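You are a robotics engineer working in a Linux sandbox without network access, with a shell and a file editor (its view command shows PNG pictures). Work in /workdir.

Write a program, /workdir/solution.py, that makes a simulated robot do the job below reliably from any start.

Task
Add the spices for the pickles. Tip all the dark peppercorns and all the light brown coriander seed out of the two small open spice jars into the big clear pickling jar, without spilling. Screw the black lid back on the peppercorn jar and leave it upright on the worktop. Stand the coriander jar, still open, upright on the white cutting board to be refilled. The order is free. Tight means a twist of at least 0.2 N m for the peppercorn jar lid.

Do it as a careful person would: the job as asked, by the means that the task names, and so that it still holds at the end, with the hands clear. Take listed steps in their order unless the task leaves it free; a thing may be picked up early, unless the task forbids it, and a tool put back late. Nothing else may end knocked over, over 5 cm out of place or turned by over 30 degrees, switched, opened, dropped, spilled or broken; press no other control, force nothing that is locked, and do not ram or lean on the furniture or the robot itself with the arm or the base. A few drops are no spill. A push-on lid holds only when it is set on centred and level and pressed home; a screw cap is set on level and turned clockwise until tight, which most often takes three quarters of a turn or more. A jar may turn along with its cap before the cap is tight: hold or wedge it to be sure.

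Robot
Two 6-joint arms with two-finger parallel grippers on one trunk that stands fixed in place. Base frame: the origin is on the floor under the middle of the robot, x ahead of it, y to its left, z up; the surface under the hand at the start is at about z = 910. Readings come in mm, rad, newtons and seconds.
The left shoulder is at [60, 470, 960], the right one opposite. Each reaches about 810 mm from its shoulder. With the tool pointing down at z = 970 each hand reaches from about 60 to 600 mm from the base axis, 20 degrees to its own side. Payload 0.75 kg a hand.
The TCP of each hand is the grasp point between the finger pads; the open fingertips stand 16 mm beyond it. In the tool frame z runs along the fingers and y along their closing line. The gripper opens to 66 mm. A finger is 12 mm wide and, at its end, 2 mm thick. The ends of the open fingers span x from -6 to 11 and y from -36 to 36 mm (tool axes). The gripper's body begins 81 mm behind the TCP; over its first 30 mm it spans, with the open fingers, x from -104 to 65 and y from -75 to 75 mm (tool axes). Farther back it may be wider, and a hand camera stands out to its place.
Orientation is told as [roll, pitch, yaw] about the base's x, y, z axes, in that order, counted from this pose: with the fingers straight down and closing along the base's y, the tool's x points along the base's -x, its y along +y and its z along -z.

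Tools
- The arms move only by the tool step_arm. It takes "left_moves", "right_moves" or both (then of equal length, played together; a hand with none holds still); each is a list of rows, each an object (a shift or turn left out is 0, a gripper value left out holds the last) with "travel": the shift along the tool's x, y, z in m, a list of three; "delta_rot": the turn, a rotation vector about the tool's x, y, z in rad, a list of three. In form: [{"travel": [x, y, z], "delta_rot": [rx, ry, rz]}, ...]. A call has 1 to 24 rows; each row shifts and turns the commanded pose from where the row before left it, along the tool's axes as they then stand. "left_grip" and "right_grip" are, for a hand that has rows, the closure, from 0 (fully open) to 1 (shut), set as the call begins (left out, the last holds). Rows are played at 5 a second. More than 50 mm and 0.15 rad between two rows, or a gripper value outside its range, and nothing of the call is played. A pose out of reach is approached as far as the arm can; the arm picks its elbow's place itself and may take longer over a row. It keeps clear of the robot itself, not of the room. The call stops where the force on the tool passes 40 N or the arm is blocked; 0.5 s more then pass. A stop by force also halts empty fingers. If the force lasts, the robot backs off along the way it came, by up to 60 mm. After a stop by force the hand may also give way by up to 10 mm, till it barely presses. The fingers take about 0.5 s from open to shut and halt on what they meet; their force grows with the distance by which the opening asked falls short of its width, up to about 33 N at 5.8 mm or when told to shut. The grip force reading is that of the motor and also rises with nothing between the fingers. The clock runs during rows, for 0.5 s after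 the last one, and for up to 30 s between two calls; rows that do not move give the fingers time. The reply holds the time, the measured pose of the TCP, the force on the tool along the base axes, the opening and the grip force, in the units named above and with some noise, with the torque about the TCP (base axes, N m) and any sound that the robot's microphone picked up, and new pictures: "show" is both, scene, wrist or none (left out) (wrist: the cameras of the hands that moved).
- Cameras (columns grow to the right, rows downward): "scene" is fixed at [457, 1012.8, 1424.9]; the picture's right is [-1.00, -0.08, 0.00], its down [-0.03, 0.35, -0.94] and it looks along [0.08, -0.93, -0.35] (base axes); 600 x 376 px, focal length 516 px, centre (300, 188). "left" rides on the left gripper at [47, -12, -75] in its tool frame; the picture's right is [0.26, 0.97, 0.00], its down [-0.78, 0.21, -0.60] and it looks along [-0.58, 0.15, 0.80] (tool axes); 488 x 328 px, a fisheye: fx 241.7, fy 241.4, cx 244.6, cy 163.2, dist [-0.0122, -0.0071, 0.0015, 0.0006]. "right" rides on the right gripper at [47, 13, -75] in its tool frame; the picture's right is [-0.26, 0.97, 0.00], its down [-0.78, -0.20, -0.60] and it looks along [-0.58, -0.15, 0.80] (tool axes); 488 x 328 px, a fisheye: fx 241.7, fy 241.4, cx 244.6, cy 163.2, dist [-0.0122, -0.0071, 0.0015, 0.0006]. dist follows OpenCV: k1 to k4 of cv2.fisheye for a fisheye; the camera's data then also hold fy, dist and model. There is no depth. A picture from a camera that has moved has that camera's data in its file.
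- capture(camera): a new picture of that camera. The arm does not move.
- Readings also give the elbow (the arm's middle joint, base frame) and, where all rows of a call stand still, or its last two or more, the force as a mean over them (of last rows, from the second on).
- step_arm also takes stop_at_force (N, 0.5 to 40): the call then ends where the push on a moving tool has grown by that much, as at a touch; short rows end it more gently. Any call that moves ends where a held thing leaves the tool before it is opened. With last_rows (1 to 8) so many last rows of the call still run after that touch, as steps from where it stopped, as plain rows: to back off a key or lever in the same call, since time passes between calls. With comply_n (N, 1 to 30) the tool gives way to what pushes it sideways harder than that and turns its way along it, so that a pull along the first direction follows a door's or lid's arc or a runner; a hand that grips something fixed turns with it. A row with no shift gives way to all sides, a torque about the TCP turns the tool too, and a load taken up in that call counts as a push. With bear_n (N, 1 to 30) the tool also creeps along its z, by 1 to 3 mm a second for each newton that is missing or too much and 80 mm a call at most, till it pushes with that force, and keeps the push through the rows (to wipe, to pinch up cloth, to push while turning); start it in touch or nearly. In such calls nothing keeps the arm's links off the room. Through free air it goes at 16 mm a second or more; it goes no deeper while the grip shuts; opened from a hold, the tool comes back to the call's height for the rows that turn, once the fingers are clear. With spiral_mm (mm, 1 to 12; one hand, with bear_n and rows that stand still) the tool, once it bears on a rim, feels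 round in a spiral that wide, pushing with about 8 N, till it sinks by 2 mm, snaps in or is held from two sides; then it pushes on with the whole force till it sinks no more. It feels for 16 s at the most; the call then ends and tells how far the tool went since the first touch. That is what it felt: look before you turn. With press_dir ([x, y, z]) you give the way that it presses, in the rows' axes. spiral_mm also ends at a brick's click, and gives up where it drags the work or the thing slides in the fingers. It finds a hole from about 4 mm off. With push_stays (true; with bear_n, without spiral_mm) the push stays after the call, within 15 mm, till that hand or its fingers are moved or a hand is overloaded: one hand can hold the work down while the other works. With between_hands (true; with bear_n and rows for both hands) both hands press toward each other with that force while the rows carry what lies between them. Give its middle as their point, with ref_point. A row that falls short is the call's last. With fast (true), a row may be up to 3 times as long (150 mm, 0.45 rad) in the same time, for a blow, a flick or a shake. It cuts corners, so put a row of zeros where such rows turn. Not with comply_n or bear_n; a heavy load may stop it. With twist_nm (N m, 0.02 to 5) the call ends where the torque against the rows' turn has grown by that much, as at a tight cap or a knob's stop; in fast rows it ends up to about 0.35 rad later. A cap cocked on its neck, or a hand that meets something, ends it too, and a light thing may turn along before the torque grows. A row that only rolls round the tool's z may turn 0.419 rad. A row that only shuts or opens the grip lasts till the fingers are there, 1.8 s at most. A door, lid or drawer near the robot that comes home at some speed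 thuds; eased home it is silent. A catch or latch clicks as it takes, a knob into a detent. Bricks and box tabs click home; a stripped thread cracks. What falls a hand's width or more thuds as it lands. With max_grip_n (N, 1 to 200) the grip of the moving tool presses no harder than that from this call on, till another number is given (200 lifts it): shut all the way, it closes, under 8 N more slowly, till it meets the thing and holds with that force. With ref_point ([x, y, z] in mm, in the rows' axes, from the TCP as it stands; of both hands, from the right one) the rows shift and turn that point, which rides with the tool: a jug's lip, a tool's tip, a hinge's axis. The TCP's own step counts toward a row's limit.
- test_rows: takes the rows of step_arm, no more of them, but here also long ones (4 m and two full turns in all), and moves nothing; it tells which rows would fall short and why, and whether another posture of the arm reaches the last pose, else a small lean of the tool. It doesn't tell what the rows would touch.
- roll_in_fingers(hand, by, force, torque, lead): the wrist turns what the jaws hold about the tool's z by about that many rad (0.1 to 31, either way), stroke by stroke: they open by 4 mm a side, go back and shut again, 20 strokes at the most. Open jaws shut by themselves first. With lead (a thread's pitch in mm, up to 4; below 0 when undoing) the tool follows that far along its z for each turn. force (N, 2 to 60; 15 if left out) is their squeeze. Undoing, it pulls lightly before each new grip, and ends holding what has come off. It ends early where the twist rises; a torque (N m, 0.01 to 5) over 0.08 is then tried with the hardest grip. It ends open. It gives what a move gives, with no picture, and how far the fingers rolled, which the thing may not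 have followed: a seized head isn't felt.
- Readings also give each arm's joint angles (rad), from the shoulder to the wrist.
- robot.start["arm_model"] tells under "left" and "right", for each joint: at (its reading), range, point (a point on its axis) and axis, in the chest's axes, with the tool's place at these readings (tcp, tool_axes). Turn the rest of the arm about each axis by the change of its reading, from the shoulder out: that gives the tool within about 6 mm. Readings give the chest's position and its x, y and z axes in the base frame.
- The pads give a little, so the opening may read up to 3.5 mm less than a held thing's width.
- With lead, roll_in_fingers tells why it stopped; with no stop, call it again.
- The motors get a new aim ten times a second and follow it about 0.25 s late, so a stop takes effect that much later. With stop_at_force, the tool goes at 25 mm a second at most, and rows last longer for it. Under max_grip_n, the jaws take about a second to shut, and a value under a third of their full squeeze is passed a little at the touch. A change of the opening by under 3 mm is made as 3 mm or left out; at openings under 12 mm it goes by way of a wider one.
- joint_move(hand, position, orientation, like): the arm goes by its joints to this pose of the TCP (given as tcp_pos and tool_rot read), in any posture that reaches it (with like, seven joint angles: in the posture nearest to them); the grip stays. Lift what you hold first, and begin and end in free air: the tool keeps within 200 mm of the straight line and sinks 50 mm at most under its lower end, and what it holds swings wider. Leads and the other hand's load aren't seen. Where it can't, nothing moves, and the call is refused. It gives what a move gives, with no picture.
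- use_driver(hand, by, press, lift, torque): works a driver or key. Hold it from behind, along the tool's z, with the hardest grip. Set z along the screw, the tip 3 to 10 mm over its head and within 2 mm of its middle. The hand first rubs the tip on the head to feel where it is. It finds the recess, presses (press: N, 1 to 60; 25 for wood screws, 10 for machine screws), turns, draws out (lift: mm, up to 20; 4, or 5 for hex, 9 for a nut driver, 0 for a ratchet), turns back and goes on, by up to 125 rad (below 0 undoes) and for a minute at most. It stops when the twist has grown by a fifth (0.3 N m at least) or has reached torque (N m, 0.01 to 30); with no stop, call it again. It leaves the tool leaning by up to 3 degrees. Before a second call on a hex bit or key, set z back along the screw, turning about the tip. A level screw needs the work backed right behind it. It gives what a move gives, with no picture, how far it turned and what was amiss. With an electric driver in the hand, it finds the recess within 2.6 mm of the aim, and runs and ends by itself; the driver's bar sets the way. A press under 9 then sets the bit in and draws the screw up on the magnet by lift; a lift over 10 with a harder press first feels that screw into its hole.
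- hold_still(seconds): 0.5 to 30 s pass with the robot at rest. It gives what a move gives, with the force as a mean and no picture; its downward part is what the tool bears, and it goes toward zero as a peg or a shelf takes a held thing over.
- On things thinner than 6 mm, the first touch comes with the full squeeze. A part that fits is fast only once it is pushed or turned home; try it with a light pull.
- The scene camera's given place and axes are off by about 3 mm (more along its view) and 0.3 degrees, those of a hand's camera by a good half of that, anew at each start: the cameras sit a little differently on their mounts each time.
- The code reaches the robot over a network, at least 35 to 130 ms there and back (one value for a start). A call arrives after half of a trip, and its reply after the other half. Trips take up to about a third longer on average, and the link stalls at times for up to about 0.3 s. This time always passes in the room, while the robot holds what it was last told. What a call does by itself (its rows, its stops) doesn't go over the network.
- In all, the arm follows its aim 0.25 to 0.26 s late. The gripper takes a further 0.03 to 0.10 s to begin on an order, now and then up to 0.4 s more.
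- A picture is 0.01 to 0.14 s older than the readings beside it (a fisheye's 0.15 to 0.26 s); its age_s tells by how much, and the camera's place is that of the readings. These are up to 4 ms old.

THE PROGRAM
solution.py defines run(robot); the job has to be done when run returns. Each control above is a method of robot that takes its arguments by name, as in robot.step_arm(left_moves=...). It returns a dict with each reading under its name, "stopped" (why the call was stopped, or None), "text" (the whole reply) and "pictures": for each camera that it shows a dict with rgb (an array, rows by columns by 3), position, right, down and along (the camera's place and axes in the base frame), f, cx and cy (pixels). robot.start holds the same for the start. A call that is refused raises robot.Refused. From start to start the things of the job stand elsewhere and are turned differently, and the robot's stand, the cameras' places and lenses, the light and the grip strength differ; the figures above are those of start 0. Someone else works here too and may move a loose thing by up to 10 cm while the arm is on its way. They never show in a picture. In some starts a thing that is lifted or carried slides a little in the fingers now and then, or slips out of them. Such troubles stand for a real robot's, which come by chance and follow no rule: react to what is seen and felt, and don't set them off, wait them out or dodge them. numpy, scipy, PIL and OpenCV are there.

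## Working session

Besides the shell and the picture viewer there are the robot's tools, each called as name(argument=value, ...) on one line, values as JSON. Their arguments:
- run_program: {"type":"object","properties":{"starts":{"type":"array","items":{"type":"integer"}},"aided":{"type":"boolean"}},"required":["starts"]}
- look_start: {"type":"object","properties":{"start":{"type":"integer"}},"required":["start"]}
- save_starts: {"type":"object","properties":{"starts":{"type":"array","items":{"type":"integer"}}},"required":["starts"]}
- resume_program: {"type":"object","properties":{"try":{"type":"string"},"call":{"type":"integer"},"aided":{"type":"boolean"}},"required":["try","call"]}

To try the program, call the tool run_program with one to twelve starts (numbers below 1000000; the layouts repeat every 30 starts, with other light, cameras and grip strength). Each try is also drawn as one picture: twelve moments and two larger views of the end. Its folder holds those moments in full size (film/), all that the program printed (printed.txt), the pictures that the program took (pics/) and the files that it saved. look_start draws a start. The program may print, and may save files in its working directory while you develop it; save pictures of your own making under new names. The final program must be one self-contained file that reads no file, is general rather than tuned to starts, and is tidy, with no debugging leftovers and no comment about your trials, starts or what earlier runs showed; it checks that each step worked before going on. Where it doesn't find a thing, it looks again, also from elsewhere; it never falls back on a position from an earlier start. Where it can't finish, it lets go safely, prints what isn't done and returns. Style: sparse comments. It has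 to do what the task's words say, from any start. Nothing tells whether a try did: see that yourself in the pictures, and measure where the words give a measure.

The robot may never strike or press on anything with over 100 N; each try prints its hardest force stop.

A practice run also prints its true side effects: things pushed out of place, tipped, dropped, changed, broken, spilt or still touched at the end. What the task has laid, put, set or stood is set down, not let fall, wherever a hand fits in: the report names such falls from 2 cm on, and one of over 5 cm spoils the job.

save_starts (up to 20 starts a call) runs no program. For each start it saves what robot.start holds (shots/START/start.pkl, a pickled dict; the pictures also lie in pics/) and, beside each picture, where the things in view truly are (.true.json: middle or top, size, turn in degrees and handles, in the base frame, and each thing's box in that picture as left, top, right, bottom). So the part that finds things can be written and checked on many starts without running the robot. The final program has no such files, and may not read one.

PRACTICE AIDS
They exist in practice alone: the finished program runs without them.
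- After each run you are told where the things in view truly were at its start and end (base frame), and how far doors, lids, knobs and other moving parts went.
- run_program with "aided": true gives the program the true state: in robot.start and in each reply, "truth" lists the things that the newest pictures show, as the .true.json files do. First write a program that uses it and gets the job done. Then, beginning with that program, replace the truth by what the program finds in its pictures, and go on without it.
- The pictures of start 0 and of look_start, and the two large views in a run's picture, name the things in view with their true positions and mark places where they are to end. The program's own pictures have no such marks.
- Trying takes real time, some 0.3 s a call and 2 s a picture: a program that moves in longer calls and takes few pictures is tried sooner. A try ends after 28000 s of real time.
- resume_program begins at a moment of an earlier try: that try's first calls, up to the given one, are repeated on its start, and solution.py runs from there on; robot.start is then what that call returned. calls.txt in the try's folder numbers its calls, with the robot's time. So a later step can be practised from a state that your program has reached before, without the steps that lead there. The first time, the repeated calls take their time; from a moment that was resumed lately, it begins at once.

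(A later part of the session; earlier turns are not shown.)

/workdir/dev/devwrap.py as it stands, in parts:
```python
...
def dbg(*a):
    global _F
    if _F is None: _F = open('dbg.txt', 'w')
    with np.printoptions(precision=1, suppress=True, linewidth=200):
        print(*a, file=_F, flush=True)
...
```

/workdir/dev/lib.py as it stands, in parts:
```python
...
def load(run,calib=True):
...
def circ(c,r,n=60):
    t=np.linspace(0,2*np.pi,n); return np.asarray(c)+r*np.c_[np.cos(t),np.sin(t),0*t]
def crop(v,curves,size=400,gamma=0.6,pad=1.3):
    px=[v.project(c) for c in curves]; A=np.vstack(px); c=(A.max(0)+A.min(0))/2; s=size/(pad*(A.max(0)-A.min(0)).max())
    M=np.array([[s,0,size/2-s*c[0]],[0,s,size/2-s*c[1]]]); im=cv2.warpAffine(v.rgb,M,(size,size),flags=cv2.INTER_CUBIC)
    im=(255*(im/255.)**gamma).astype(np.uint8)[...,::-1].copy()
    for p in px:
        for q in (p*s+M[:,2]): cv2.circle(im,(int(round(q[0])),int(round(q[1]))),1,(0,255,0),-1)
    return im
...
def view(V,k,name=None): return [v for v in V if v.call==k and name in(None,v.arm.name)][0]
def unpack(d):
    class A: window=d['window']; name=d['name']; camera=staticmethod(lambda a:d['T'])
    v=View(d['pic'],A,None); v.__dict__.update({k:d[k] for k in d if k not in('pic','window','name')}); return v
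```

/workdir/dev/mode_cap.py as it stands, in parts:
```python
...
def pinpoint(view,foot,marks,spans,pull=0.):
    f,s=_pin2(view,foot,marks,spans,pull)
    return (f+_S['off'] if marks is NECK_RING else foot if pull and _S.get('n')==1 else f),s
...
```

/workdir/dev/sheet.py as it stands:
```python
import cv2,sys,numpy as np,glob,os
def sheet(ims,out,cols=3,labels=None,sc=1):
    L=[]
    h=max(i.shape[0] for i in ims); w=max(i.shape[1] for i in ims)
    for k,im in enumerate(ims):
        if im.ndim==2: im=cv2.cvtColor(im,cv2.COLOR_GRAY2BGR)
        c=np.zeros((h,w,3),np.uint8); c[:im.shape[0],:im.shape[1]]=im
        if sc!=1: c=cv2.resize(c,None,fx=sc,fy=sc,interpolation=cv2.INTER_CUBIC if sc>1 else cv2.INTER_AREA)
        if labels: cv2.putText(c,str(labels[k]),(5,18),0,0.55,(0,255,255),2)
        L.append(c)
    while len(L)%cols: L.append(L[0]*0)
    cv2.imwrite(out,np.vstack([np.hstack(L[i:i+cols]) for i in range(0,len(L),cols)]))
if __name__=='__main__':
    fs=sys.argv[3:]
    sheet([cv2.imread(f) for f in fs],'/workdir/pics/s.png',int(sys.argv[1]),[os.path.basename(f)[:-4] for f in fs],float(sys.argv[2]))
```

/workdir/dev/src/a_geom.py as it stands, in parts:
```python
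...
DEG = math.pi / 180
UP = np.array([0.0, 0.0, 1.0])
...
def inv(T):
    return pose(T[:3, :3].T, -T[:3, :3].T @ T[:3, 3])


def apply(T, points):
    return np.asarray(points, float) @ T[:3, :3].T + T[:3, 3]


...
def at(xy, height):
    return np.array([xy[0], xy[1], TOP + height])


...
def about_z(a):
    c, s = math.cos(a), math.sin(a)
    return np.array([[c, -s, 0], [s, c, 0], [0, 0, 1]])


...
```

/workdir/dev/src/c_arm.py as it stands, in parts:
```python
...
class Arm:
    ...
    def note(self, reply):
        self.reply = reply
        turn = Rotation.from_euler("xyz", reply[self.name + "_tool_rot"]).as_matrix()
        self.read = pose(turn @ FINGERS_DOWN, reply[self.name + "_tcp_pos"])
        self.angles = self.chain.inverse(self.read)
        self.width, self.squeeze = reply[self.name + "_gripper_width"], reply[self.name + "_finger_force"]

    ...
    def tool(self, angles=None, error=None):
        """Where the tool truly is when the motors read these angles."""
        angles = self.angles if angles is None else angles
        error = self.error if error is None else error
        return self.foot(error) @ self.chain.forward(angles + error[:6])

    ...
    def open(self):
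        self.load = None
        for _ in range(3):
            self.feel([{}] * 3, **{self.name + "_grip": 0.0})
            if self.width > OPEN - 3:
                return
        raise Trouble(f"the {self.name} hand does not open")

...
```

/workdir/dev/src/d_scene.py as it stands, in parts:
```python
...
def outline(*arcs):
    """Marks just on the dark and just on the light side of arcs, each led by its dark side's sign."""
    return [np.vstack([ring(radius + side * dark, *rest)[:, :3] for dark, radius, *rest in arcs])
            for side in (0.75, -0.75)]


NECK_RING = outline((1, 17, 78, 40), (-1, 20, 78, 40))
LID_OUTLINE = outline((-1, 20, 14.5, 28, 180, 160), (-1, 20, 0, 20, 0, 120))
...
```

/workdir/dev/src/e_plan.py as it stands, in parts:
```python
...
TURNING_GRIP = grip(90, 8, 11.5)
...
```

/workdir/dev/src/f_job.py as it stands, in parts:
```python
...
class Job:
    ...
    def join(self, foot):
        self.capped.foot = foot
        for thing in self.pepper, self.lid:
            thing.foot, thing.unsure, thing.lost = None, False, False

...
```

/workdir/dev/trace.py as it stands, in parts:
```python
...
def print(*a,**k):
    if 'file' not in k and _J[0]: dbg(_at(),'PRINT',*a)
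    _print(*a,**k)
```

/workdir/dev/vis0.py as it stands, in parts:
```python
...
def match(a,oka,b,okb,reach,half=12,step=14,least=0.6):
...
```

```bash
cd /workdir/dev; cat trace.py; echo ------; cat devwrap.py; echo ------; cat mode_cap.py; echo -----; cat capsum.py; echo ----; cat t59.py; echo; cat d.sh; ls ../runs | tail -40
```

```text
TRUE={'black lid':'peppercorn jar lid','green lid':'coriander jar lid','neck':'peppercorn jar','capped jar':'peppercorn jar'}
_J=[None]
def _truth(name):
    for n,k,r in _J[0].robot.log[::-1]:
        for t in r.get('truth',[]) or []:
            if t['name']==TRUE.get(name,name): return t
def _at(): r=_J[0].robot; return '%d %.0fs'%(len(r.log)-1,r.log[-1][2]['t'])
def _nm(a): return a.name if hasattr(a,'name') else (np.round(a[:3,3]) if getattr(a,'shape',0)==(4,4) else a if isinstance(a,(np.ndarray,float,int)) and np.size(a)<4 else '')
def _wrap(cls,name,post=None,pre=False):
    f=getattr(cls,name)
    def g(s,*a,**k):
        if cls is Job: _J[0]=s
        if pre: dbg(_at(),'>',name,*[_nm(x) for x in a])
        b=getattr(a[0],'held',None) if a else None
        r=f(s,*a,**k)
        if post: post(s,a,k,r,b)
        return r
    setattr(cls,name,g)
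def _search(s,a,k,r,b):
    t=_truth(a[0].name); dbg(_at(),'   search',a[0].name,len(a[1]),a[2].shape[0],'%.2f'%r[0],r[1],'LYING' if r[2][2]<.5 else '','err',(r[1]+a[0].height/2*r[2])[:2]-t['centre'][:2] if t else None,'tilt %s'%t['tilt'] if t and t['tilt'] else '')
def _refit(s,a,k,r,b):
    arm=a[0]; T=arm.tool(a[1].angles)@arm.held; t=_truth(arm.load.name); d=difference(arm.held,b)
    dbg(_at(),'   refit',arm.load.name,'%.2f'%arm.load.standing.score([a[1]],T[:3,3],T[:3,2],tinted=False)[0],'foot',d[:3],'%.1f'%(d[4]/DEG),'err',apply(T,arm.load.height/2*UP)-t['centre'],'tilt %.0f/%s'%(math.acos(min(1,T[2,2]))/DEG,t['tilt']),'w',arm.width)
def _feel(s,a,k,r,b):
    if r or 'twist_nm' in k or 'bear_n' in k or s.reply.get('sound'): dbg(_at(),'   FEEL',s.name,k.get('spiral_mm',''),(s.reply['stopped'] or '')[:90],[l for l in s.reply['text'].split('\n') if l.startswith('heard')],'F',s.reply[s.name+'_wrist_force'],'Mz',s.reply['left_ft_torque'][2],s.reply['right_ft_torque'][2],'tcp',s.tool()[:3,3],'roll %.0f'%(s.angles[5]/DEG))
def _settle(s,a,k,r,b):
    d=difference(s.tool(),s.tool(s.goal))
    dbg(_at(),'   settled',a[0] if a else 1.5,'%.1f'%np.linalg.norm(d[:3]),'%.1f'%(np.linalg.norm(d[3:])/DEG))
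for n in('inspect','take','put','pour','seat','screw','park','cap','empty','survey','stand_on_board','release'): _wrap(Job,n,pre=True)
_wrap(Job,'search',_search); _wrap(Job,'refit',_refit); _wrap(Arm,'feel',_feel); _wrap(Arm,'settle',_settle)
def _glance(s,a,k,r,b):
    t=_truth(a[1].name)
    dbg(_at(),'   glance',a[1].name,*(('REFUSED',) if r is None else (r-a[1].foot,'err',(r+a[1].height/2*a[1].axis)[:2]-t['centre'][:2])))
_wrap(Job,'glance',_glance); _wrap(Job,'stand_up',pre=True)
_pin=pinpoint
def pinpoint(view,foot,marks,spans,pull=0.):
    r=_pin(view,foot,marks,spans,pull); t=_truth('neck' if marks is NECK_RING else 'black lid')
    dbg(_at(),'   pin','ring' if marks is NECK_RING else 'top' if marks is LID_TOP else 'lid','%.2f'%r[1],r[0]-foot,'err',r[0][:2]-t['centre'][:2],'z %.0f t %s'%(t['centre'][2],t['tilt']))
    return r
_seeds=seeds_seen
def seeds_seen(a,v):
    r=_seeds(a,v); dbg(_at(),'   seeds %.2f'%r); return r
_print=print
def print(*a,**k):
    if 'file' not in k and _J[0]: dbg(_at(),'PRINT',*a)
    _print(*a,**k)
------


import pickle, traceback
class Recorder:
    def __init__(s, robot):
        s.r = robot; s.Refused = robot.Refused; s.old = []
        if 'REPLAY' in globals() and REPLAY:
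            s.old = pickle.load(open(f'/workdir/runs/{REPLAY[0]}/log.pkl', 'rb'))[:REPLAY[1] + 1]
        s.start = s.old[0][2] if s.old else robot.start
        s.log = [('start', {}, dict(s.start))]
    def __getattr__(s, n):
        f = getattr(s.r, n)
        def g(**k):
            if len(s.log) < len(s.old):
                assert s.old[len(s.log)][0] == n and list(s.old[len(s.log)][1]) == list(k), (len(s.log), n, list(k))
                r = s.old[len(s.log)][2]
            else:
                if s.log[-1][2]['t'] > globals().get('LIMIT', 1100): raise RuntimeError('dev time limit')
                r = f(**k)
            s.log.append((n, k, dict(r))); return r
        return g
_F = None
def dbg(*a):
    global _F
    if _F is None: _F = open('dbg.txt', 'w')
    with np.printoptions(precision=1, suppress=True, linewidth=200):
        print(*a, file=_F, flush=True)
_run = run
def run(robot):
    global _F
    _F = None
    r = Recorder(robot)
    try: _run(r)
    except Exception as e: print('EXC',repr(e)); dbg(' < '.join(f'{f.name}:{f.lineno}' for f in traceback.extract_tb(e.__traceback__)[::-1] if f.name!='g'),repr(e))
    finally: pickle.dump(r.log, open('log.pkl', 'wb'))
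------


LIMIT=620
_S={}
_seat=Job.seat
def seat(self,turner,holder,azimuth):
    rng=_S['rng']
    if _S['drop']:
        _S['drop']=False
        T=pose(about_z(azimuth),self.pepper.foot+140*UP+22*heading(azimuth))@inv(turner.held); path=self.plan.route(turner,turner.solve(T))
        k=int(len(path)*rng.uniform(.15,.8)); turner.play(turner.rows(path[:k])); dbg(_at(),'DROP at',turner.tool()[:3,3],'jar',self.pepper.foot)
        turner.feel(turner.rows(path[k:k+2]),**{turner.name+'_grip':0.4-0.15}); turner.play([{}]*2,**{turner.name+'_grip':1.})
    _S['off']=rng.uniform(3,6)*heading(rng.uniform(0,6.3))*(_S['n']==0); dz=rng.uniform(-4,5)*(_S['n']==0); _S['n']+=1
    turner.held=shifted(turner.held,[0,0,-dz]); dbg(_at(),'OFF',_S['off']@about_z(azimuth),dz)
    return _seat(self,turner,holder,azimuth)
Job.seat=seat
_pin2=pinpoint
def pinpoint(view,foot,marks,spans,pull=0.):
    f,s=_pin2(view,foot,marks,spans,pull)
    return (f+_S['off'] if marks is NECK_RING else foot if pull and _S.get('n')==1 else f),s
def _do(self):
    self.survey(); _S.update(rng=np.random.default_rng(int(self.pepper.foot[0]*10)),n=0); _S['drop']=_S['rng'].random()<.7
    self.pepper.full=False
    ok=self.attempt(self.cap, [self.capped, self.pepper, self.lid])
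    self.clear_hands(); return [] if ok else ['cap']
Job.do=_do
-----
import pickle,sys,re,numpy as np
for run in sys.argv[1:]:
    L=pickle.load(open(f'/workdir/runs/{run}/log.pkl','rb')); D=open(f'/workdir/runs/{run}/dbg.txt').read().split('\n')
    ev=[(int(l.split()[0]),l) for l in D if re.search('> (seat|screw|release|park)|search neck|PRINT',l)]
    def tr(i):
        T={t['name']:t for t in L[i][2].get('truth',[]) or []}; return T.get('peppercorn jar'),T.get('peppercorn jar lid')
    print('==',run)
    for n,(c,l) in enumerate(ev):
        e=ev[n+1][0] if n+1<len(ev) else len(L)-1
        if 'neck' in l:
            s=l.split()[6]; h=[x for x in D if '> seat' in x][0].split()[4]
            looks=[i for i in range(c+1,e+1) if 'show' in L[i][1]][:3]; o=[]
            for i in looks:
                j,d=tr(i)
                o.append('(%d,%d,z%d,t%d)'%(*(np.array(d['centre'])-j['centre'])[:2],d['centre'][2],d['tilt']) if j and d else '?')
            print(' ',c,'neck',s,*o,'spiral' if any('spiral_mm' in L[i][1] for i in range(c,e+1)) else '')
        if 'screw' in l:
            h=l.split()[4]; g='right' if h=='left' else 'left'; out=''; first=True
            for i in range(c+1,e+1):
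                k,r=L[i][1:]
                if k.get(h+'_grip')==0:
                    j,d=tr(i); out+=' |open hw%.0f %s\n   '%(r[g+'_gripper_width'],'rel%d z%d t%d jt%d'%((d['yaw']-j['yaw'])%360,d['centre'][2],d['tilt'],j['tilt']) if j and d else '')
                elif h+'_moves' in k and r[h+'_gripper_width']<50 and h+'_grip' not in k: out+=' %d'%(100*r[h+'_ft_torque'][2])
            print(' ',c,out.rstrip(),'END w %.1f f %.0f hw %.1f hf %.0f'%tuple(L[e][2][a+b] for a in(h,g) for b in('_gripper_width','_finger_force')))
        if 'PRINT' in l: print(' ',l[:90])
----
exec(open('lib.py').read())
import re
run=sys.argv[1]; L,arms,V=load(run); D=open(f'/workdir/runs/{run}/dbg.txt').read().split('\n')
for n,l in enumerate(D):
  if '> seat' in l:
    h=l.split()[4]; a=[x for x in arms if x.name==h][0]; b=[x for x in arms if x.name!=h][0]
    s=[int(x.split()[0]) for x in D[n:] if 'settled 0.7' in x][0]; e=[int(x.split()[0]) for x in D[n:] if '> screw' in x or 'PRINT' in x][0]
    o=[]
    for k in range(s,e+2):
        r=L[k][2]; a.note(r); b.note(r); d=a.tool()[:3,3]; d0=d if k==s else d0
        o.append('%s(%.0f,%.0f,%.1f) F%.0f'%('S' if 'spiral_mm' in L[k][1] else '',*(d-d0)[:2],d[2]-929.5,r[h+'_wrist_force'][2])+(' '+re.search('(went|sank|since)[^;]*',r['text']).group(0)[:30] if 'spiral_mm' in L[k][1] and re.search('(went|sank|since)[^;]*',r['text']) else ''))
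    print(run[2:],*o)

#!/bin/bash
# d.sh RUN from to : compact dbg lines with call numbers in range
awk -v a=$2 -v b=$3 '($1+0>=a && $1+0<=b) || !($1 ~ /^[0-9]+$/)' /workdir/runs/$1/dbg.txt | grep -v -E "> (inspect|park)" | sed -e 's/peppercorn jar/PJ/g; s/coriander jar/CJ/g; s/pickling jar/BIG/g; s/black lid/BL/g; s/  */ /g; s/ 910\. *\]/]/; s/\[ /[/g; s/ \]/]/g' | cut -c1-${4:-150}
024_start0
024_start12
024_start18
024_start26
024_start3
024_start7
025_start12
025_start14
025_start15
025_start18
025_start20
025_start21
025_start22
025_start23
025_start24
025_start26
025_start29
025_start5
026_start14
026_start18
026_start26
026_start60
026_start62
026_start63
026_start67
026_start68
026_start71
026_start73
026_start77
026_start85
027_start100
027_start90
027_start91
027_start92
027_start93
027_start94
027_start95
027_start96
027_start97
027_start99
```

```bash
cd /workdir/dev; cat lib.py; cat ed.py
```

```text
import glob,pickle,time,json,os,sys
for _f in sorted(glob.glob('/workdir/dev/src/[a-y]_*.py')): exec(compile(open(_f).read(),_f,'exec'))
from sheet import sheet
np.set_printoptions(linewidth=200,suppress=True,precision=2)
class Fake:
    Refused=ZeroDivisionError
    def __init__(s,st): s.start=st
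def load(run,calib=True):
    L=pickle.load(open(f'/workdir/runs/{run}/log.pkl','rb')); st=L[0][2]
    arms=[Arm(Fake(st),h) for h in('left','right')]
    V=[]
    for k,(n,kw,r) in enumerate(L):
        for a in arms:
            if a.name in r.get('pictures',{}):
                a.note(r); v=View(r['pictures'][a.name],a,a.angles); v.call=k; v.truth=r.get('truth'); v.width=a.width; V.append(v)
    if not run.startswith(('00','010','011','012','013','014','015')): V=V[2:]
    cache=f'/workdir/runs/{run}/cal.pkl'
    if os.path.exists(cache):
        c=pickle.load(open(cache,'rb'))
        for a,(e,w) in zip(arms,c[0]): a.error,a.window=e,w
        for v,T in zip(V,c[1]): v.T=T
        if len(c)>2: L[0][1]['specks']=c[2]
    else:
        L[0][1]['specks']=sp=calibrate(arms,V[:18]); pickle.dump(([(a.error,a.window) for a in arms],[v.T for v in V[:18]],sp),open(cache,'wb'))
    for v in V[18:]: v.T=v.arm.camera(v.angles)
    return L,arms,V
def circ(c,r,n=60):
    t=np.linspace(0,2*np.pi,n); return np.asarray(c)+r*np.c_[np.cos(t),np.sin(t),0*t]
def crop(v,curves,size=400,gamma=0.6,pad=1.3):
    px=[v.project(c) for c in curves]; A=np.vstack(px); c=(A.max(0)+A.min(0))/2; s=size/(pad*(A.max(0)-A.min(0)).max())
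    M=np.array([[s,0,size/2-s*c[0]],[0,s,size/2-s*c[1]]]); im=cv2.warpAffine(v.rgb,M,(size,size),flags=cv2.INTER_CUBIC)
    im=(255*(im/255.)**gamma).astype(np.uint8)[...,::-1].copy()
    for p in px:
        for q in (p*s+M[:,2]): cv2.circle(im,(int(round(q[0])),int(round(q[1]))),1,(0,255,0),-1)
    return im
def truth_of(L,k=None):
    d={}
    for n,kw,r in (L if k is None else L[:k+1]):
        for t in r.get('truth',[]) or []:
            if 'centre' in t: d[t['name']]=t
    return d
STARTS=[3,6,7,9,11,14,17,19,22,23,25,28]

def overlay(v,th,foot,axis=UP,gamma=0.7):
    im=(255*(v.rgb/255.)**gamma).astype(np.uint8)[...,::-1].copy()
    side=unit(np.cross(axis,v.T[:3,3]-foot)); F=np.stack([np.cross(side,axis),side,axis])
    for q in v.project(foot+th.edges[:,:3]@F): cv2.circle(im,(int(round(q[0])),int(round(q[1]))),1,(255,255,0),-1)
    return im
def view(V,k,name=None): return [v for v in V if v.call==k and name in(None,v.arm.name)][0]
def unpack(d):
    class A: window=d['window']; name=d['name']; camera=staticmethod(lambda a:d['T'])
    v=View(d['pic'],A,None); v.__dict__.update({k:d[k] for k in d if k not in('pic','window','name')}); return v
def sub(f,a,b):
    s=open(f).read(); assert s.count(a)==1,(f,a,s.count(a)); open(f,'w').write(s.replace(a,b))
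def between(f,a,b,new):
    s=open(f).read(); i=s.index(a); j=s.index(b,i) if b else len(s); open(f,'w').write(s[:i]+new+s[j:])
A,B,C,D,E_,F=['/workdir/dev/src/'+n for n in('a_geom.py','b_view.py','c_arm.py','d_scene.py','e_plan.py','f_job.py')]
```

```bash
cd /workdir/dev; export OMP_NUM_THREADS=1; cat > t67.py <<'EOF'
import pickle,sys,re,numpy as np
run=sys.argv[1]
L=pickle.load(open(f'/workdir/runs/{run}/log.pkl','rb'))
for i,(n,k,r) in enumerate(L):
    if 'spiral_mm' in k:
        t=[l for l in r['text'].split('\n') if not re.match(r'(left|right|t:|chest)',l)]
        print(run[2:],i,k['spiral_mm'],'%.1fs'%(r['t']-L[i-1][2]['t']),' | '.join(t)[:230])
EOF
for r in ../runs/026_* ../runs/027_*; do python3 t67.py $(basename $r); done | cut -c1-260 | head -50
```

```text
6_start14 233 3 5.2s the left tool went since the first touch: [1.0, 1.0, -8.6] | stopped in row 4 (left hand): it sank and bears again, or is held from two sides; the commanded pose is now the measured one
6_start18 251 3 5.9s the left tool went since the first touch: [-1.4, 2.9, -5.5] | stopped in row 4 (left hand): it sank and bears again, or is held from two sides; the commanded pose is now the measured one
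6_start26 191 3 5.9s the left tool went since the first touch: [0.7, 2.2, -6.0] | stopped in row 4 (left hand): it sank and bears again, or is held from two sides; the commanded pose is now the measured one
6_start60 198 3 8.9s the left tool went since the first touch: [-3.9, 3.4, -6.7] | stopped in row 4 (left hand): it sank and bears again, or is held from two sides; the commanded pose is now the measured one
6_start62 203 3 7.9s the left tool went since the first touch: [1.6, -1.7, -4.7] | stopped in row 4 (left hand): it sank and bears again, or is held from two sides; the commanded pose is now the measured one
6_start67 172 3 8.2s the left tool went since the first touch: [-0.3, 2.5, -8.0] | stopped in row 4 (left hand): it sank and bears again, or is held from two sides; the commanded pose is now the measured one
6_start68 173 3 8.9s the left tool went since the first touch: [0.8, 2.6, -8.1] | stopped in row 4 (left hand): it sank and bears again, or is held from two sides; the commanded pose is now the measured one
6_start71 191 3 5.1s the left tool went since the first touch: [1.2, 1.2, -5.7] | stopped in row 4 (left hand): it sank and bears again, or is held from two sides; the commanded pose is now the measured one
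6_start73 168 3 9.0s the left tool went since the first touch: [-1.7, 3.4, -8.2] | stopped in row 4 (left hand): it sank and bears again, or is held from two sides; the commanded pose is now the measured one
7_start100 120 3 16.9s the left tool went since the first touch: [1.6, -2.0, -2.3]
7_start100 121 5 17.2s the left tool went since the first touch: [-1.8, 3.6, -4.9]
7_start90 163 3 12.0s the left tool went since the first touch: [-8.1, 0.7, -0.1]
7_start90 164 5 12.6s the left tool went since the first touch: [-10.9, -0.6, 0.0]
7_start90 227 3 13.4s the left tool went since the first touch: [-8.3, -0.1, -0.3]
7_start90 228 5 12.4s the left tool went since the first touch: [-10.0, 0.1, -0.2]
7_start91 120 3 16.8s the left tool went since the first touch: [-0.7, -2.0, -0.4]
7_start91 121 5 16.8s the left tool went since the first touch: [7.2, -0.2, 0.6]
7_start92 207 3 16.7s the left tool went since the first touch: [-0.7, 0.2, -0.1]
7_start92 208 5 14.0s the left tool went since the first touch: [-7.3, -10.3, 0.0]
7_start92 295 3 16.8s the left tool went since the first touch: [0.1, 2.7, -0.2]
7_start92 296 5 14.9s the left tool went since the first touch: [-10.0, -9.1, -0.1]
7_start94 148 3 16.8s the left tool went since the first touch: [2.6, -1.6, -7.2]
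7_start95 155 3 16.7s the left tool went since the first touch: [1.0, -0.1, -0.5]
7_start95 156 5 14.6s the left tool went since the first touch: [-9.8, 0.7, -8.1] | stopped in row 4 (left hand): it sank and bears again, or is held from two sides; the commanded pose is now the measured one
7_start95 215 3 11.9s the left tool went since the first touch: [0.4, -3.1, -5.1] | stopped in row 4 (left hand): it sank and bears again, or is held from two sides; the commanded pose is now the measured one
7_start96 159 3 17.4s the left tool went since the first touch: [3.8, -0.1, -0.4]
7_start96 160 5 16.8s the left tool went since the first touch: [4.4, 0.3, -0.3]
7_start97 101 3 16.7s the left tool went since the first touch: [0.8, -1.3, -2.1]
7_start97 102 5 16.8s the left tool went since the first touch: [-1.7, 5.0, -4.4]
7_start99 187 3 16.8s the left tool went since the first touch: [-0.5, 0.5, 0.0]
7_start99 188 5 17.2s the left tool went since the first touch: [-2.1, -4.1, -0.3]
7_start99 249 3 17.0s the left tool went since the first touch: [0.4, -1.5, -2.5]
```

```bash
cd /workdir/dev; export OMP_NUM_THREADS=1; for r in ../runs/026_*; do python3 t59.py $(basename $r); done | cut -c1-220 | head -30
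```

```text
6_start14 (0,0,104.4) F6 (-1,-1,95.9) F11 S(-0,-0,87.1) F12 went since the first touch: [1 (0,-1,86.8) F-4
6_start18 (0,0,102.0) F4 (1,-1,88.8) F15 S(-1,1,82.9) F1 went since the first touch: [- (0,1,82.9) F-2
6_start26 (0,0,102.7) F7 (2,-1,89.4) F22 S(2,1,83.4) F-2 went since the first touch: [0 (2,1,83.4) F16
6_start60 (0,0,101.5) F5 (-0,-1,91.8) F21 S(-4,2,85.3) F9 went since the first touch: [- (-1,1,85.6) F1
6_start62 (0,0,103.7) F3 (-0,-1,91.7) F12 S(2,-3,86.9) F9 went since the first touch: [1 (1,-1,85.6) F-0
6_start63 (0,0,102.1) F6 (1,-2,85.1) F10 (2,-2,84.4) F17
6_start67 (0,0,102.6) F6 (-0,0,90.6) F24 S(-1,2,82.6) F2 went since the first touch: [- (-0,2,82.3) F0
6_start68 (0,0,101.9) F6 (-0,0,90.3) F23 S(1,3,82.0) F-0 went since the first touch: [0 (1,2,82.0) F-3
6_start71 (0,0,102.7) F7 (-0,-1,89.1) F17 S(1,0,83.2) F-1 went since the first touch: [1 (1,-0,83.3) F-2
6_start73 (0,0,103.3) F6 (-0,-1,90.9) F19 S(-2,3,82.7) F-0 went since the first touch: [- (-1,1,82.5) F-2
6_start77 (0,0,102.9) F5 (-0,1,83.1) F11 (-0,0,82.9) F14
6_start85 (0,0,102.9) F8 (-0,-1,83.6) F5 (-0,-1,83.6) F9
```

```bash
cd /workdir/dev; export OMP_NUM_THREADS=1; cat > t68.py <<'EOF'
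exec(open('lib.py').read())
import re
run=sys.argv[1]; L,arms,V=load(run); D=open(f'/workdir/runs/{run}/dbg.txt').read().split('\n')
num=lambda s:np.array([float(x) for x in re.findall(r'-?\d+\.?\d*',s)])
for n,l in enumerate(D):
  if '> seat' in l:
    h=l.split()[4]; a=[x for x in arms if x.name==h][0]; b=[x for x in arms if x.name!=h][0]; az=float(l.split()[-1])
    E=D[n:n+8]; pl=[x for x in E if 'pin lid' in x]; pr=[x for x in E if 'pin ring' in x]; rf=[x for x in E if 'refit' in x]
    if not(pl and pr): continue
    el=num(rf[0].split('err')[1])[:3]; er=num(pr[0].split('err')[1])[:2]
    R=about_z(az)[:2,:2]
    s=[int(x.split()[0]) for x in D[n:] if 'settled 0.7' in x][0]
    a.note(L[s][2]); p0=a.tool()[:3,3]; a.note(L[s+1][2]); p1=a.tool()[:3,3]
    sp='spiral_mm' in L[s+2][1]
    w=num(L[s+2][2]['text'].split('first touch:')[1].split('\n')[0]) if sp else np.zeros(3)
    # true lid minus true jar when the estimates coincide
    d=er-el[:2]
    print(run[2:],h[0],'az %.0f'%(az/DEG),'miss base',d,'own',d@R,'desc',(p1-p0)[:2],'spiral own',w[:2]@R,'%.1f'%w[2],'lid dz %.1f'%el[2],rf[0].split('tilt')[1].split()[0])
EOF
for r in ../runs/025_* ../runs/026_*; do python3 t68.py $(basename $r) 2>&1 | tail -3; done | cut -c1-200 | head -40
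```

```text
5_start12 l az -17 miss base [1.6 0.7] own [1.33 1.13] desc [-1.46 -0.12] spiral own [ 2.08 -0.31] -3.1 lid dz 1.9 0/0
5_start14 l az 104 miss base [ 0.1 -2.6] own [-2.55  0.53] desc [-1.32 -0.26] spiral own [-0.32 -0.44] -1.7 lid dz 7.3 0/1
5_start15 l az 97 miss base [ 0.4 -1.2] own [-1.24 -0.25] desc [ 0.79 -0.83] spiral own [ 0.92 -0.72] -7.3 lid dz 0.7 0/0
5_start18 l az 122 miss base [-1.3  0.7] own [1.28 0.73] desc [ 1.9  -1.47] spiral own [ 0.49 -0.54] -7.4 lid dz 4.2 0/0
5_start20 l az 97 miss base [-0.1 -1. ] own [-0.98  0.22] desc [0.19 0.13] spiral own [0. 0.] 0.0 lid dz 1.0 0/0
5_start21 l az 97 miss base [ 0.1 -1.3] own [-1.3   0.06] desc [ 0.91 -1.01] spiral own [0.81 0.81] -7.1 lid dz 0.9 0/0
5_start22 l az 94 miss base [ 0.2 -0.4] own [-0.41 -0.17] desc [ 0.09 -0.59] spiral own [2.09 1.04] -7.7 lid dz 0.5 0/0
5_start23 l az 109 miss base [ 0.  -1.4] own [-1.33  0.45] desc [-0.09 -0.16] spiral own [0. 0.] 0.0 lid dz -0.1 0/0
5_start24 l az 97 miss base [ 0.2 -0.6] own [-0.62 -0.13] desc [ 0.53 -2.35] spiral own [0.98 0.59] -5.4 lid dz 0.2 0/0
5_start29 l az 98 miss base [ 0.2 -1.6] own [-1.61  0.03] desc [-1.06  0.22] spiral own [0. 0.] 0.0 lid dz 0.8 0/8
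5_start5 l az 114 miss base [ 1.1 -2.3] own [-2.55 -0.08] desc [-0.21 -1.03] spiral own [ 2.36 -1.59] -7.1 lid dz 0.4 0/1
6_start14 l az 4 miss base [ 0.6 -0.1] own [ 0.59 -0.14] desc [-0.91 -1.37] spiral own [1.07 0.92] -8.6 lid dz 1.7 0/2
6_start18 l az 123 miss base [ 0.4 -1.3] own [-1.31  0.36] desc [ 1.18 -1.47] spiral own [ 3.2  -0.38] -5.5 lid dz 0.4 0/0
6_start26 l az 101 miss base [-0.5 -2.2] own [-2.06  0.93] desc [ 1.59 -0.67] spiral own [ 2.02 -1.12] -6.0 lid dz 0.8 0/0
6_start60 l az 103 miss base [-0.9 -1.1] own [-0.87  1.13] desc [-0.13 -1.49] spiral own [4.2  3.02] -6.7 lid dz 0.8 0/0
6_start62 l az 105 miss base [ 0.4 -1.9] own [-1.94  0.12] desc [-0.09 -0.92] spiral own [-2.07 -1.09] -4.7 lid dz 0.4 0/0
6_start63 l az 114 miss base [ 0.4 -0.6] own [-0.71 -0.12] desc [ 0.77 -1.72] spiral own [0. 0.] 0.0 lid dz 1.0 0/1
6_start67 l az 116 miss base [ 1.2 -1.4] own [-1.79 -0.45] desc [-0.38  0.09] spiral own [ 2.37 -0.84] -8.0 lid dz 0.1 0/0
6_start68 l az 98 miss base [-0.3 -0.6] own [-0.55  0.38] desc [-0.08  0.05] spiral own [ 2.47 -1.15] -8.1 lid dz -0.3 0/0
6_start71 l az 98 miss base [-0.1 -1.4] own [-1.37  0.29] desc [-0.11 -1.3 ] spiral own [ 1.03 -1.35] -5.7 lid dz -0.2 0/1
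6_start73 l az 98 miss base [-0.1 -1. ] own [-0.98  0.23] desc [-0.2 -0.6] spiral own [3.59 1.24] -8.2 lid dz 0.9 0/0
6_start77 l az 106 miss base [-0.6 -0.6] own [-0.42  0.74] desc [-0.38  0.54] spiral own [0. 0.] 0.0 lid dz 1.0 0/0
6_start85 l az 102 miss base [-1.4 -1. ] own [-0.69  1.58] desc [-0.25 -0.76] spiral own [0. 0.] 0.0 lid dz 0.7 0/0
```

```bash
cd /workdir/dev; export OMP_NUM_THREADS=1; cat > t69.py <<'EOF'
import re,glob,numpy as np,math
np.set_printoptions(precision=1,suppress=True)
num=lambda s:np.array([float(x) for x in re.findall(r'-?\d+\.?\d*',s)])
A=[]
for f in sorted(glob.glob('/workdir/runs/02[56]_*/dbg.txt')):
  D=open(f).read().split('\n')
  for n,l in enumerate(D):
    if '> seat' in l:
      az=float(l.split()[-1]); E=D[n:n+8]; pr=[x for x in E if 'pin ring' in x]; rf=[x for x in E if 'refit' in x]; pl=[x for x in E if 'pin lid' in x]
      if not(pr and rf): continue
      c,s=math.cos(az),math.sin(az); R=np.array([[c,-s],[s,c]])
      el=num(rf[0].split('err')[1])[:3]; er=num(pr[0].split('err')[1])[:2]; ft=num(rf[0].split('foot')[1])[:3]
      tops=[num(x.split('err')[1])[:2]@R for x in D[n:] if 'pin top' in x]
      A.append(np.r_[el[:2]@R,el[2],er@R,ft[0],ft[2],tops[0] if tops else [0,0]])
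      print(f.split('/')[3][2:],A[-1],pl[0].split()[4],pr[0].split()[4])
print('lid xy z, ring xy, refit x z, top xy'); print(np.median(A,0)); print(np.std(A,0))
EOF
python3 t69.py
```

```text
5_start12 [ 3.3  0.8  1.9  4.6  1.9 -0.7  1.5  5.8  2.9] 0.73 0.67
5_start14 [ 8.8 -5.4  7.3  6.3 -4.9 -1.1 -0.8  0.   0. ] 0.30 0.60
5_start15 [-0.7 -1.3  0.7 -1.9 -1.6 -0.4 -0.2  0.1 -0.9] 0.58 0.61
5_start18 [-3.6 -1.9  4.2 -2.3 -1.2  0.3  1.2 -2.4 -3. ] 0.41 0.45
5_start20 [-3.8 -2.3  1.  -4.8 -2.1  0.1  0.  -3.2 -2. ] 0.63 0.69
5_start21 [ 2.1 -0.5  0.9  0.8 -0.4 -0.3 -0.   2.5  0.1] 0.62 0.64
5_start22 [-4.4 -5.4  0.5 -4.8 -5.5  0.1 -0.2 -3.1 -5.3] 0.66 0.60
5_start23 [-6.8 -6.3 -0.1 -8.1 -5.8 -0.2  0.  -7.6 -6. ] 0.70 0.53
5_start24 [-2.5 -2.3  0.2 -3.1 -2.4 -0.3 -0.5 -0.8 -1.7] 0.57 0.57
5_start29 [-2.8 -5.7  0.8 -4.4 -5.6 -0.5 -0.5 -3.2 -5.8] 0.71 0.66
5_start5 [ 2.1 -0.8  0.4 -0.4 -0.9 -1.   0.8  2.1 -0.8] 0.43 0.47
6_start14 [3.8 8.  1.7 4.4 7.9 0.1 1.2 4.5 8.8] 0.85 0.68
6_start18 [-2.5 -2.8  0.4 -3.8 -2.4 -1.5  1.7 -2.8 -2.9] 0.57 0.51
6_start26 [-2.6 -1.9  0.8 -4.7 -1.  -0.5 -0.8 -2.3 -1.5] 0.70 0.57
6_start60 [-1.  -1.9  0.8 -1.8 -0.8 -0.6  0.3  0.2 -1.4] 0.66 0.63
6_start62 [ 0.9  0.3  0.4 -1.   0.4 -0.4  0.5  1.   0.2] 0.54 0.57
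6_start63 [-1.3 -2.1  1.  -2.  -2.2  0.3 -0.2 -1.4 -2.6] 0.63 0.59
6_start67 [ 3.9 -0.3  0.1  2.1 -0.7 -1.6  0.5  2.9 -0.5] 0.46 0.54
6_start68 [-1.2  1.9 -0.3 -1.7  2.3  0.5 -1.2 -0.8  1.9] 0.55 0.72
6_start71 [-2.8  1.1 -0.2 -4.2  1.4 -1.1  0.2 -3.2  1.2] 0.61 0.60
6_start73 [ 1.  -2.3  0.9  0.  -2.  -0.5  0.3  1.5 -2.5] 0.63 0.66
6_start77 [ 5.2  2.3  1.   4.8  3.  -0.7  0.   5.   2.2] 0.73 0.68
6_start85 [ 0.4 -0.3  0.7 -0.3  1.3  0.1  0.2 -0.1  0.1] 0.61 0.60
lid xy z, ring xy, refit x z, top xy
[-1.  -1.9  0.8 -1.8 -1.  -0.4  0.  -0.1 -0.9]
[3.5 3.  1.6 3.6 3.1 0.6 0.7 3.1 3.1]
```

```bash
cd /workdir/dev; export OMP_NUM_THREADS=1; cat > mkseat2.py <<'EOF'
exec(open('lib.py').read())
run=sys.argv[1]; L,arms,V=load(run); D=open(f'/workdir/runs/{run}/dbg.txt').read().split('\n'); out=[]
for n,l in enumerate(D):
  if '> seat' in l:
    h=l.split()[4]; az=float(l.split()[-1]); pr=[x for x in D[n:n+8] if 'pin ring' in x]
    if not pr: continue
    k=int(pr[0].split()[0]); v=view(V,k,h); T={t['name']:t for t in v.truth}
    out.append(dict(pic=L[k][2]['pictures'][h],window=v.arm.window,name=h,T=v.T,tool=v.arm.tool(v.angles),az=az,run=run,jar=T['peppercorn jar']['centre'],lid=T['peppercorn jar lid']['centre']))
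pickle.dump(out,open(f'/workdir/runs/{run}/seat2.pkl','wb'))
EOF
ls ../runs | grep -E "^02[56]_" | xargs -P2 -n1 python3 mkseat2.py
cat > t70.py <<'EOF'
exec(open('lib.py').read())
S=[unpack(d) for f in sorted(glob.glob('/workdir/runs/02[56]*/seat2.pkl')) for d in pickle.load(open(f,'rb'))]
ims=[]
def lidfit(v,marks=LID_OUTLINE):
    T=v.tool; foot,s=pinpoint(v,(T@TURNING_GRIP)[:3,3],marks,(7,1,7),0.012); return apply(T,apply(inv(T),foot)*[1,0,1]),s
for v in S: v.l=lidfit(v)[0]
for name,marks in [('now',NECK_RING)]+[((a,b),outline((1,a,78,40),(-1,b,78,40))) for a,b in((17,21),(17.5,20.5),(18,20),(18,21),(17.5,21),(18,21.5),(17,20.5),(16.5,20))]:
    E=[]
    for v in S:
        el=(v.l-v.lid)[:2]
        f,s=pinpoint(v,at(np.array(v.jar)[:2]+el+[2,-2],0),marks,(12,12,0))
        E.append(np.r_[((f-v.jar)[:2]-el)@about_z(v.az)[:2,:2],s])
        if name=='now' and len(ims)<12: ims.append(crop(v,[circ(f+78*UP,17),circ(f+78*UP,20)],300,pad=2.2))
    print(name,np.median(E,0),np.median(np.abs(E-np.median(E,0)),0)*1.48)
sheet(ims,4) if 0 else cv2.imwrite('/workdir/pics/s.png',np.vstack([np.hstack(ims[i:i+4]) for i in range(0,12,4)]))
EOF
python3 t70.py
```

```text
now [-1.55  0.29  0.59] [0.69 0.5  0.08]
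(17, 21) [-0.94  0.6   0.62] [0.73 0.39 0.08]
(17.5, 20.5) [-1.43  0.27  0.63] [0.54 0.42 0.08]
(18, 20) [-1.67  0.27  0.58] [0.44 0.36 0.05]
(18, 21) [-1.43  0.29  0.58] [0.56 0.27 0.07]
(17.5, 21) [-1.21  0.4   0.61] [0.81 0.43 0.08]
(18, 21.5) [-1.18  0.42  0.52] [0.5  0.46 0.06]
(17, 20.5) [-1.32  0.38  0.62] [0.76 0.29 0.08]
(16.5, 20) [-1.21  0.36  0.55] [0.66 0.24 0.06]
```

View /workdir/pics/s.png

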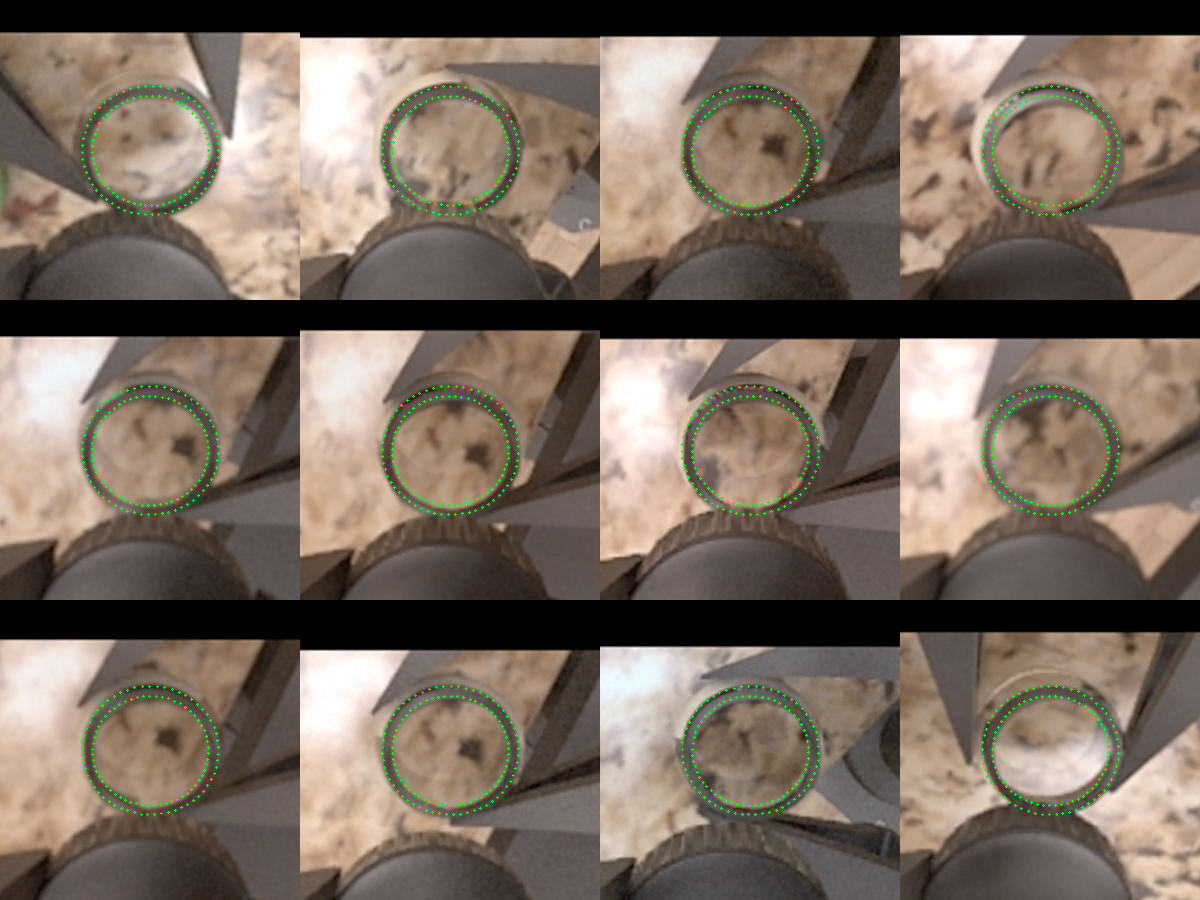

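```bash
cd /workdir/dev; export OMP_NUM_THREADS=1; cat > t71.py <<'EOF'
exec(open('lib.py').read())
S=[unpack(d) for f in sorted(glob.glob('/workdir/runs/02[56]*/seat2.pkl')) for d in pickle.load(open(f,'rb'))]
def lidfit(v,marks=LID_OUTLINE):
    T=v.tool; foot,s=pinpoint(v,(T@TURNING_GRIP)[:3,3],marks,(7,1,7),0.012); return apply(T,apply(inv(T),foot)*[1,0,1]),s
ims=[]
for v in S:
    l=lidfit(v)[0]; el=(l-v.lid)[:2]
    f,s=pinpoint(v,at(np.array(v.jar)[:2]+el+[2,-2],0),NECK_RING,(12,12,0)); v.er=(f-v.jar)[:2]
    t=np.r_[np.array(v.lid)[:2]+v.er,v.lid[2]-7.5]
    if len(ims)<6 and v.run>'026':
        a=crop(v,[circ(l,20,40),circ(l+14.5*UP,20,40)],400,pad=1.4); ims.append(a)
        ims.append(crop(v,[circ(t,20,40),circ(t+15*UP,20,40)],400,pad=1.4))
cv2.imwrite('/workdir/pics/s.png',np.vstack([np.hstack(ims[0::2]),np.hstack(ims[1::2])]))
for a,h,b,hb in((20,14.5,20,0),(20.5,14.5,20,0),(21,14.5,20,0),(20,14.5,19,0),(20.5,15,20,0),(20.5,15,19.5,0),(20,15,19.5,0),(20,15,20,0.5),(20,15,20,1),(20,15.5,20,1),(20.5,15,20.5,1),(20,14.5,19.5,1)):
    marks=outline((-1,a,h,28,180,160),(-1,b,hb,20,0,120)); E=[]
    for v in S:
        l,s=lidfit(v,marks); E.append(np.r_[((l-v.lid)[:2]-v.er)@about_z(v.az)[:2,:2],l[2]+7.5-v.lid[2],s])
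    print((a,h,b,hb),np.median(E,0),np.median(np.abs(E-np.median(E,0)),0)*1.48)
EOF
python3 t71.py
```

```text
(20, 14.5, 20, 0) [ 1.55 -0.29 -0.35  0.59] [0.69 0.5  0.56 0.09]
(20.5, 14.5, 20, 0) [ 1.57 -0.29 -1.1   0.6 ] [0.65 0.5  0.65 0.09]
(21, 14.5, 20, 0) [ 1.56 -0.29 -1.44  0.6 ] [0.73 0.5  0.58 0.11]
(20, 14.5, 19, 0) [ 0.55 -0.29  0.33  0.54] [0.93 0.5  1.05 0.15]
(20.5, 15, 20, 0) [ 1.57 -0.29 -1.36  0.61] [0.75 0.5  0.75 0.1 ]
(20.5, 15, 19.5, 0) [ 1.09 -0.29 -1.    0.6 ] [0.74 0.5  0.5  0.08]
(20, 15, 19.5, 0) [ 0.94 -0.29 -0.19  0.59] [0.6  0.5  0.65 0.1 ]
(20, 15, 20, 0.5) [ 1.43 -0.29 -0.6   0.6 ] [0.7  0.5  0.45 0.1 ]
(20, 15, 20, 1) [ 1.24 -0.29 -0.57  0.6 ] [0.68 0.5  0.64 0.09]
(20, 15.5, 20, 1) [ 1.32 -0.29 -1.07  0.61] [0.8  0.5  0.75 0.09]
(20.5, 15, 20.5, 1) [ 1.8  -0.29 -1.5   0.59] [0.73 0.5  0.52 0.12]
(20, 14.5, 19.5, 1) [ 0.79 -0.29  0.18  0.56] [0.64 0.5  0.64 0.14]
```

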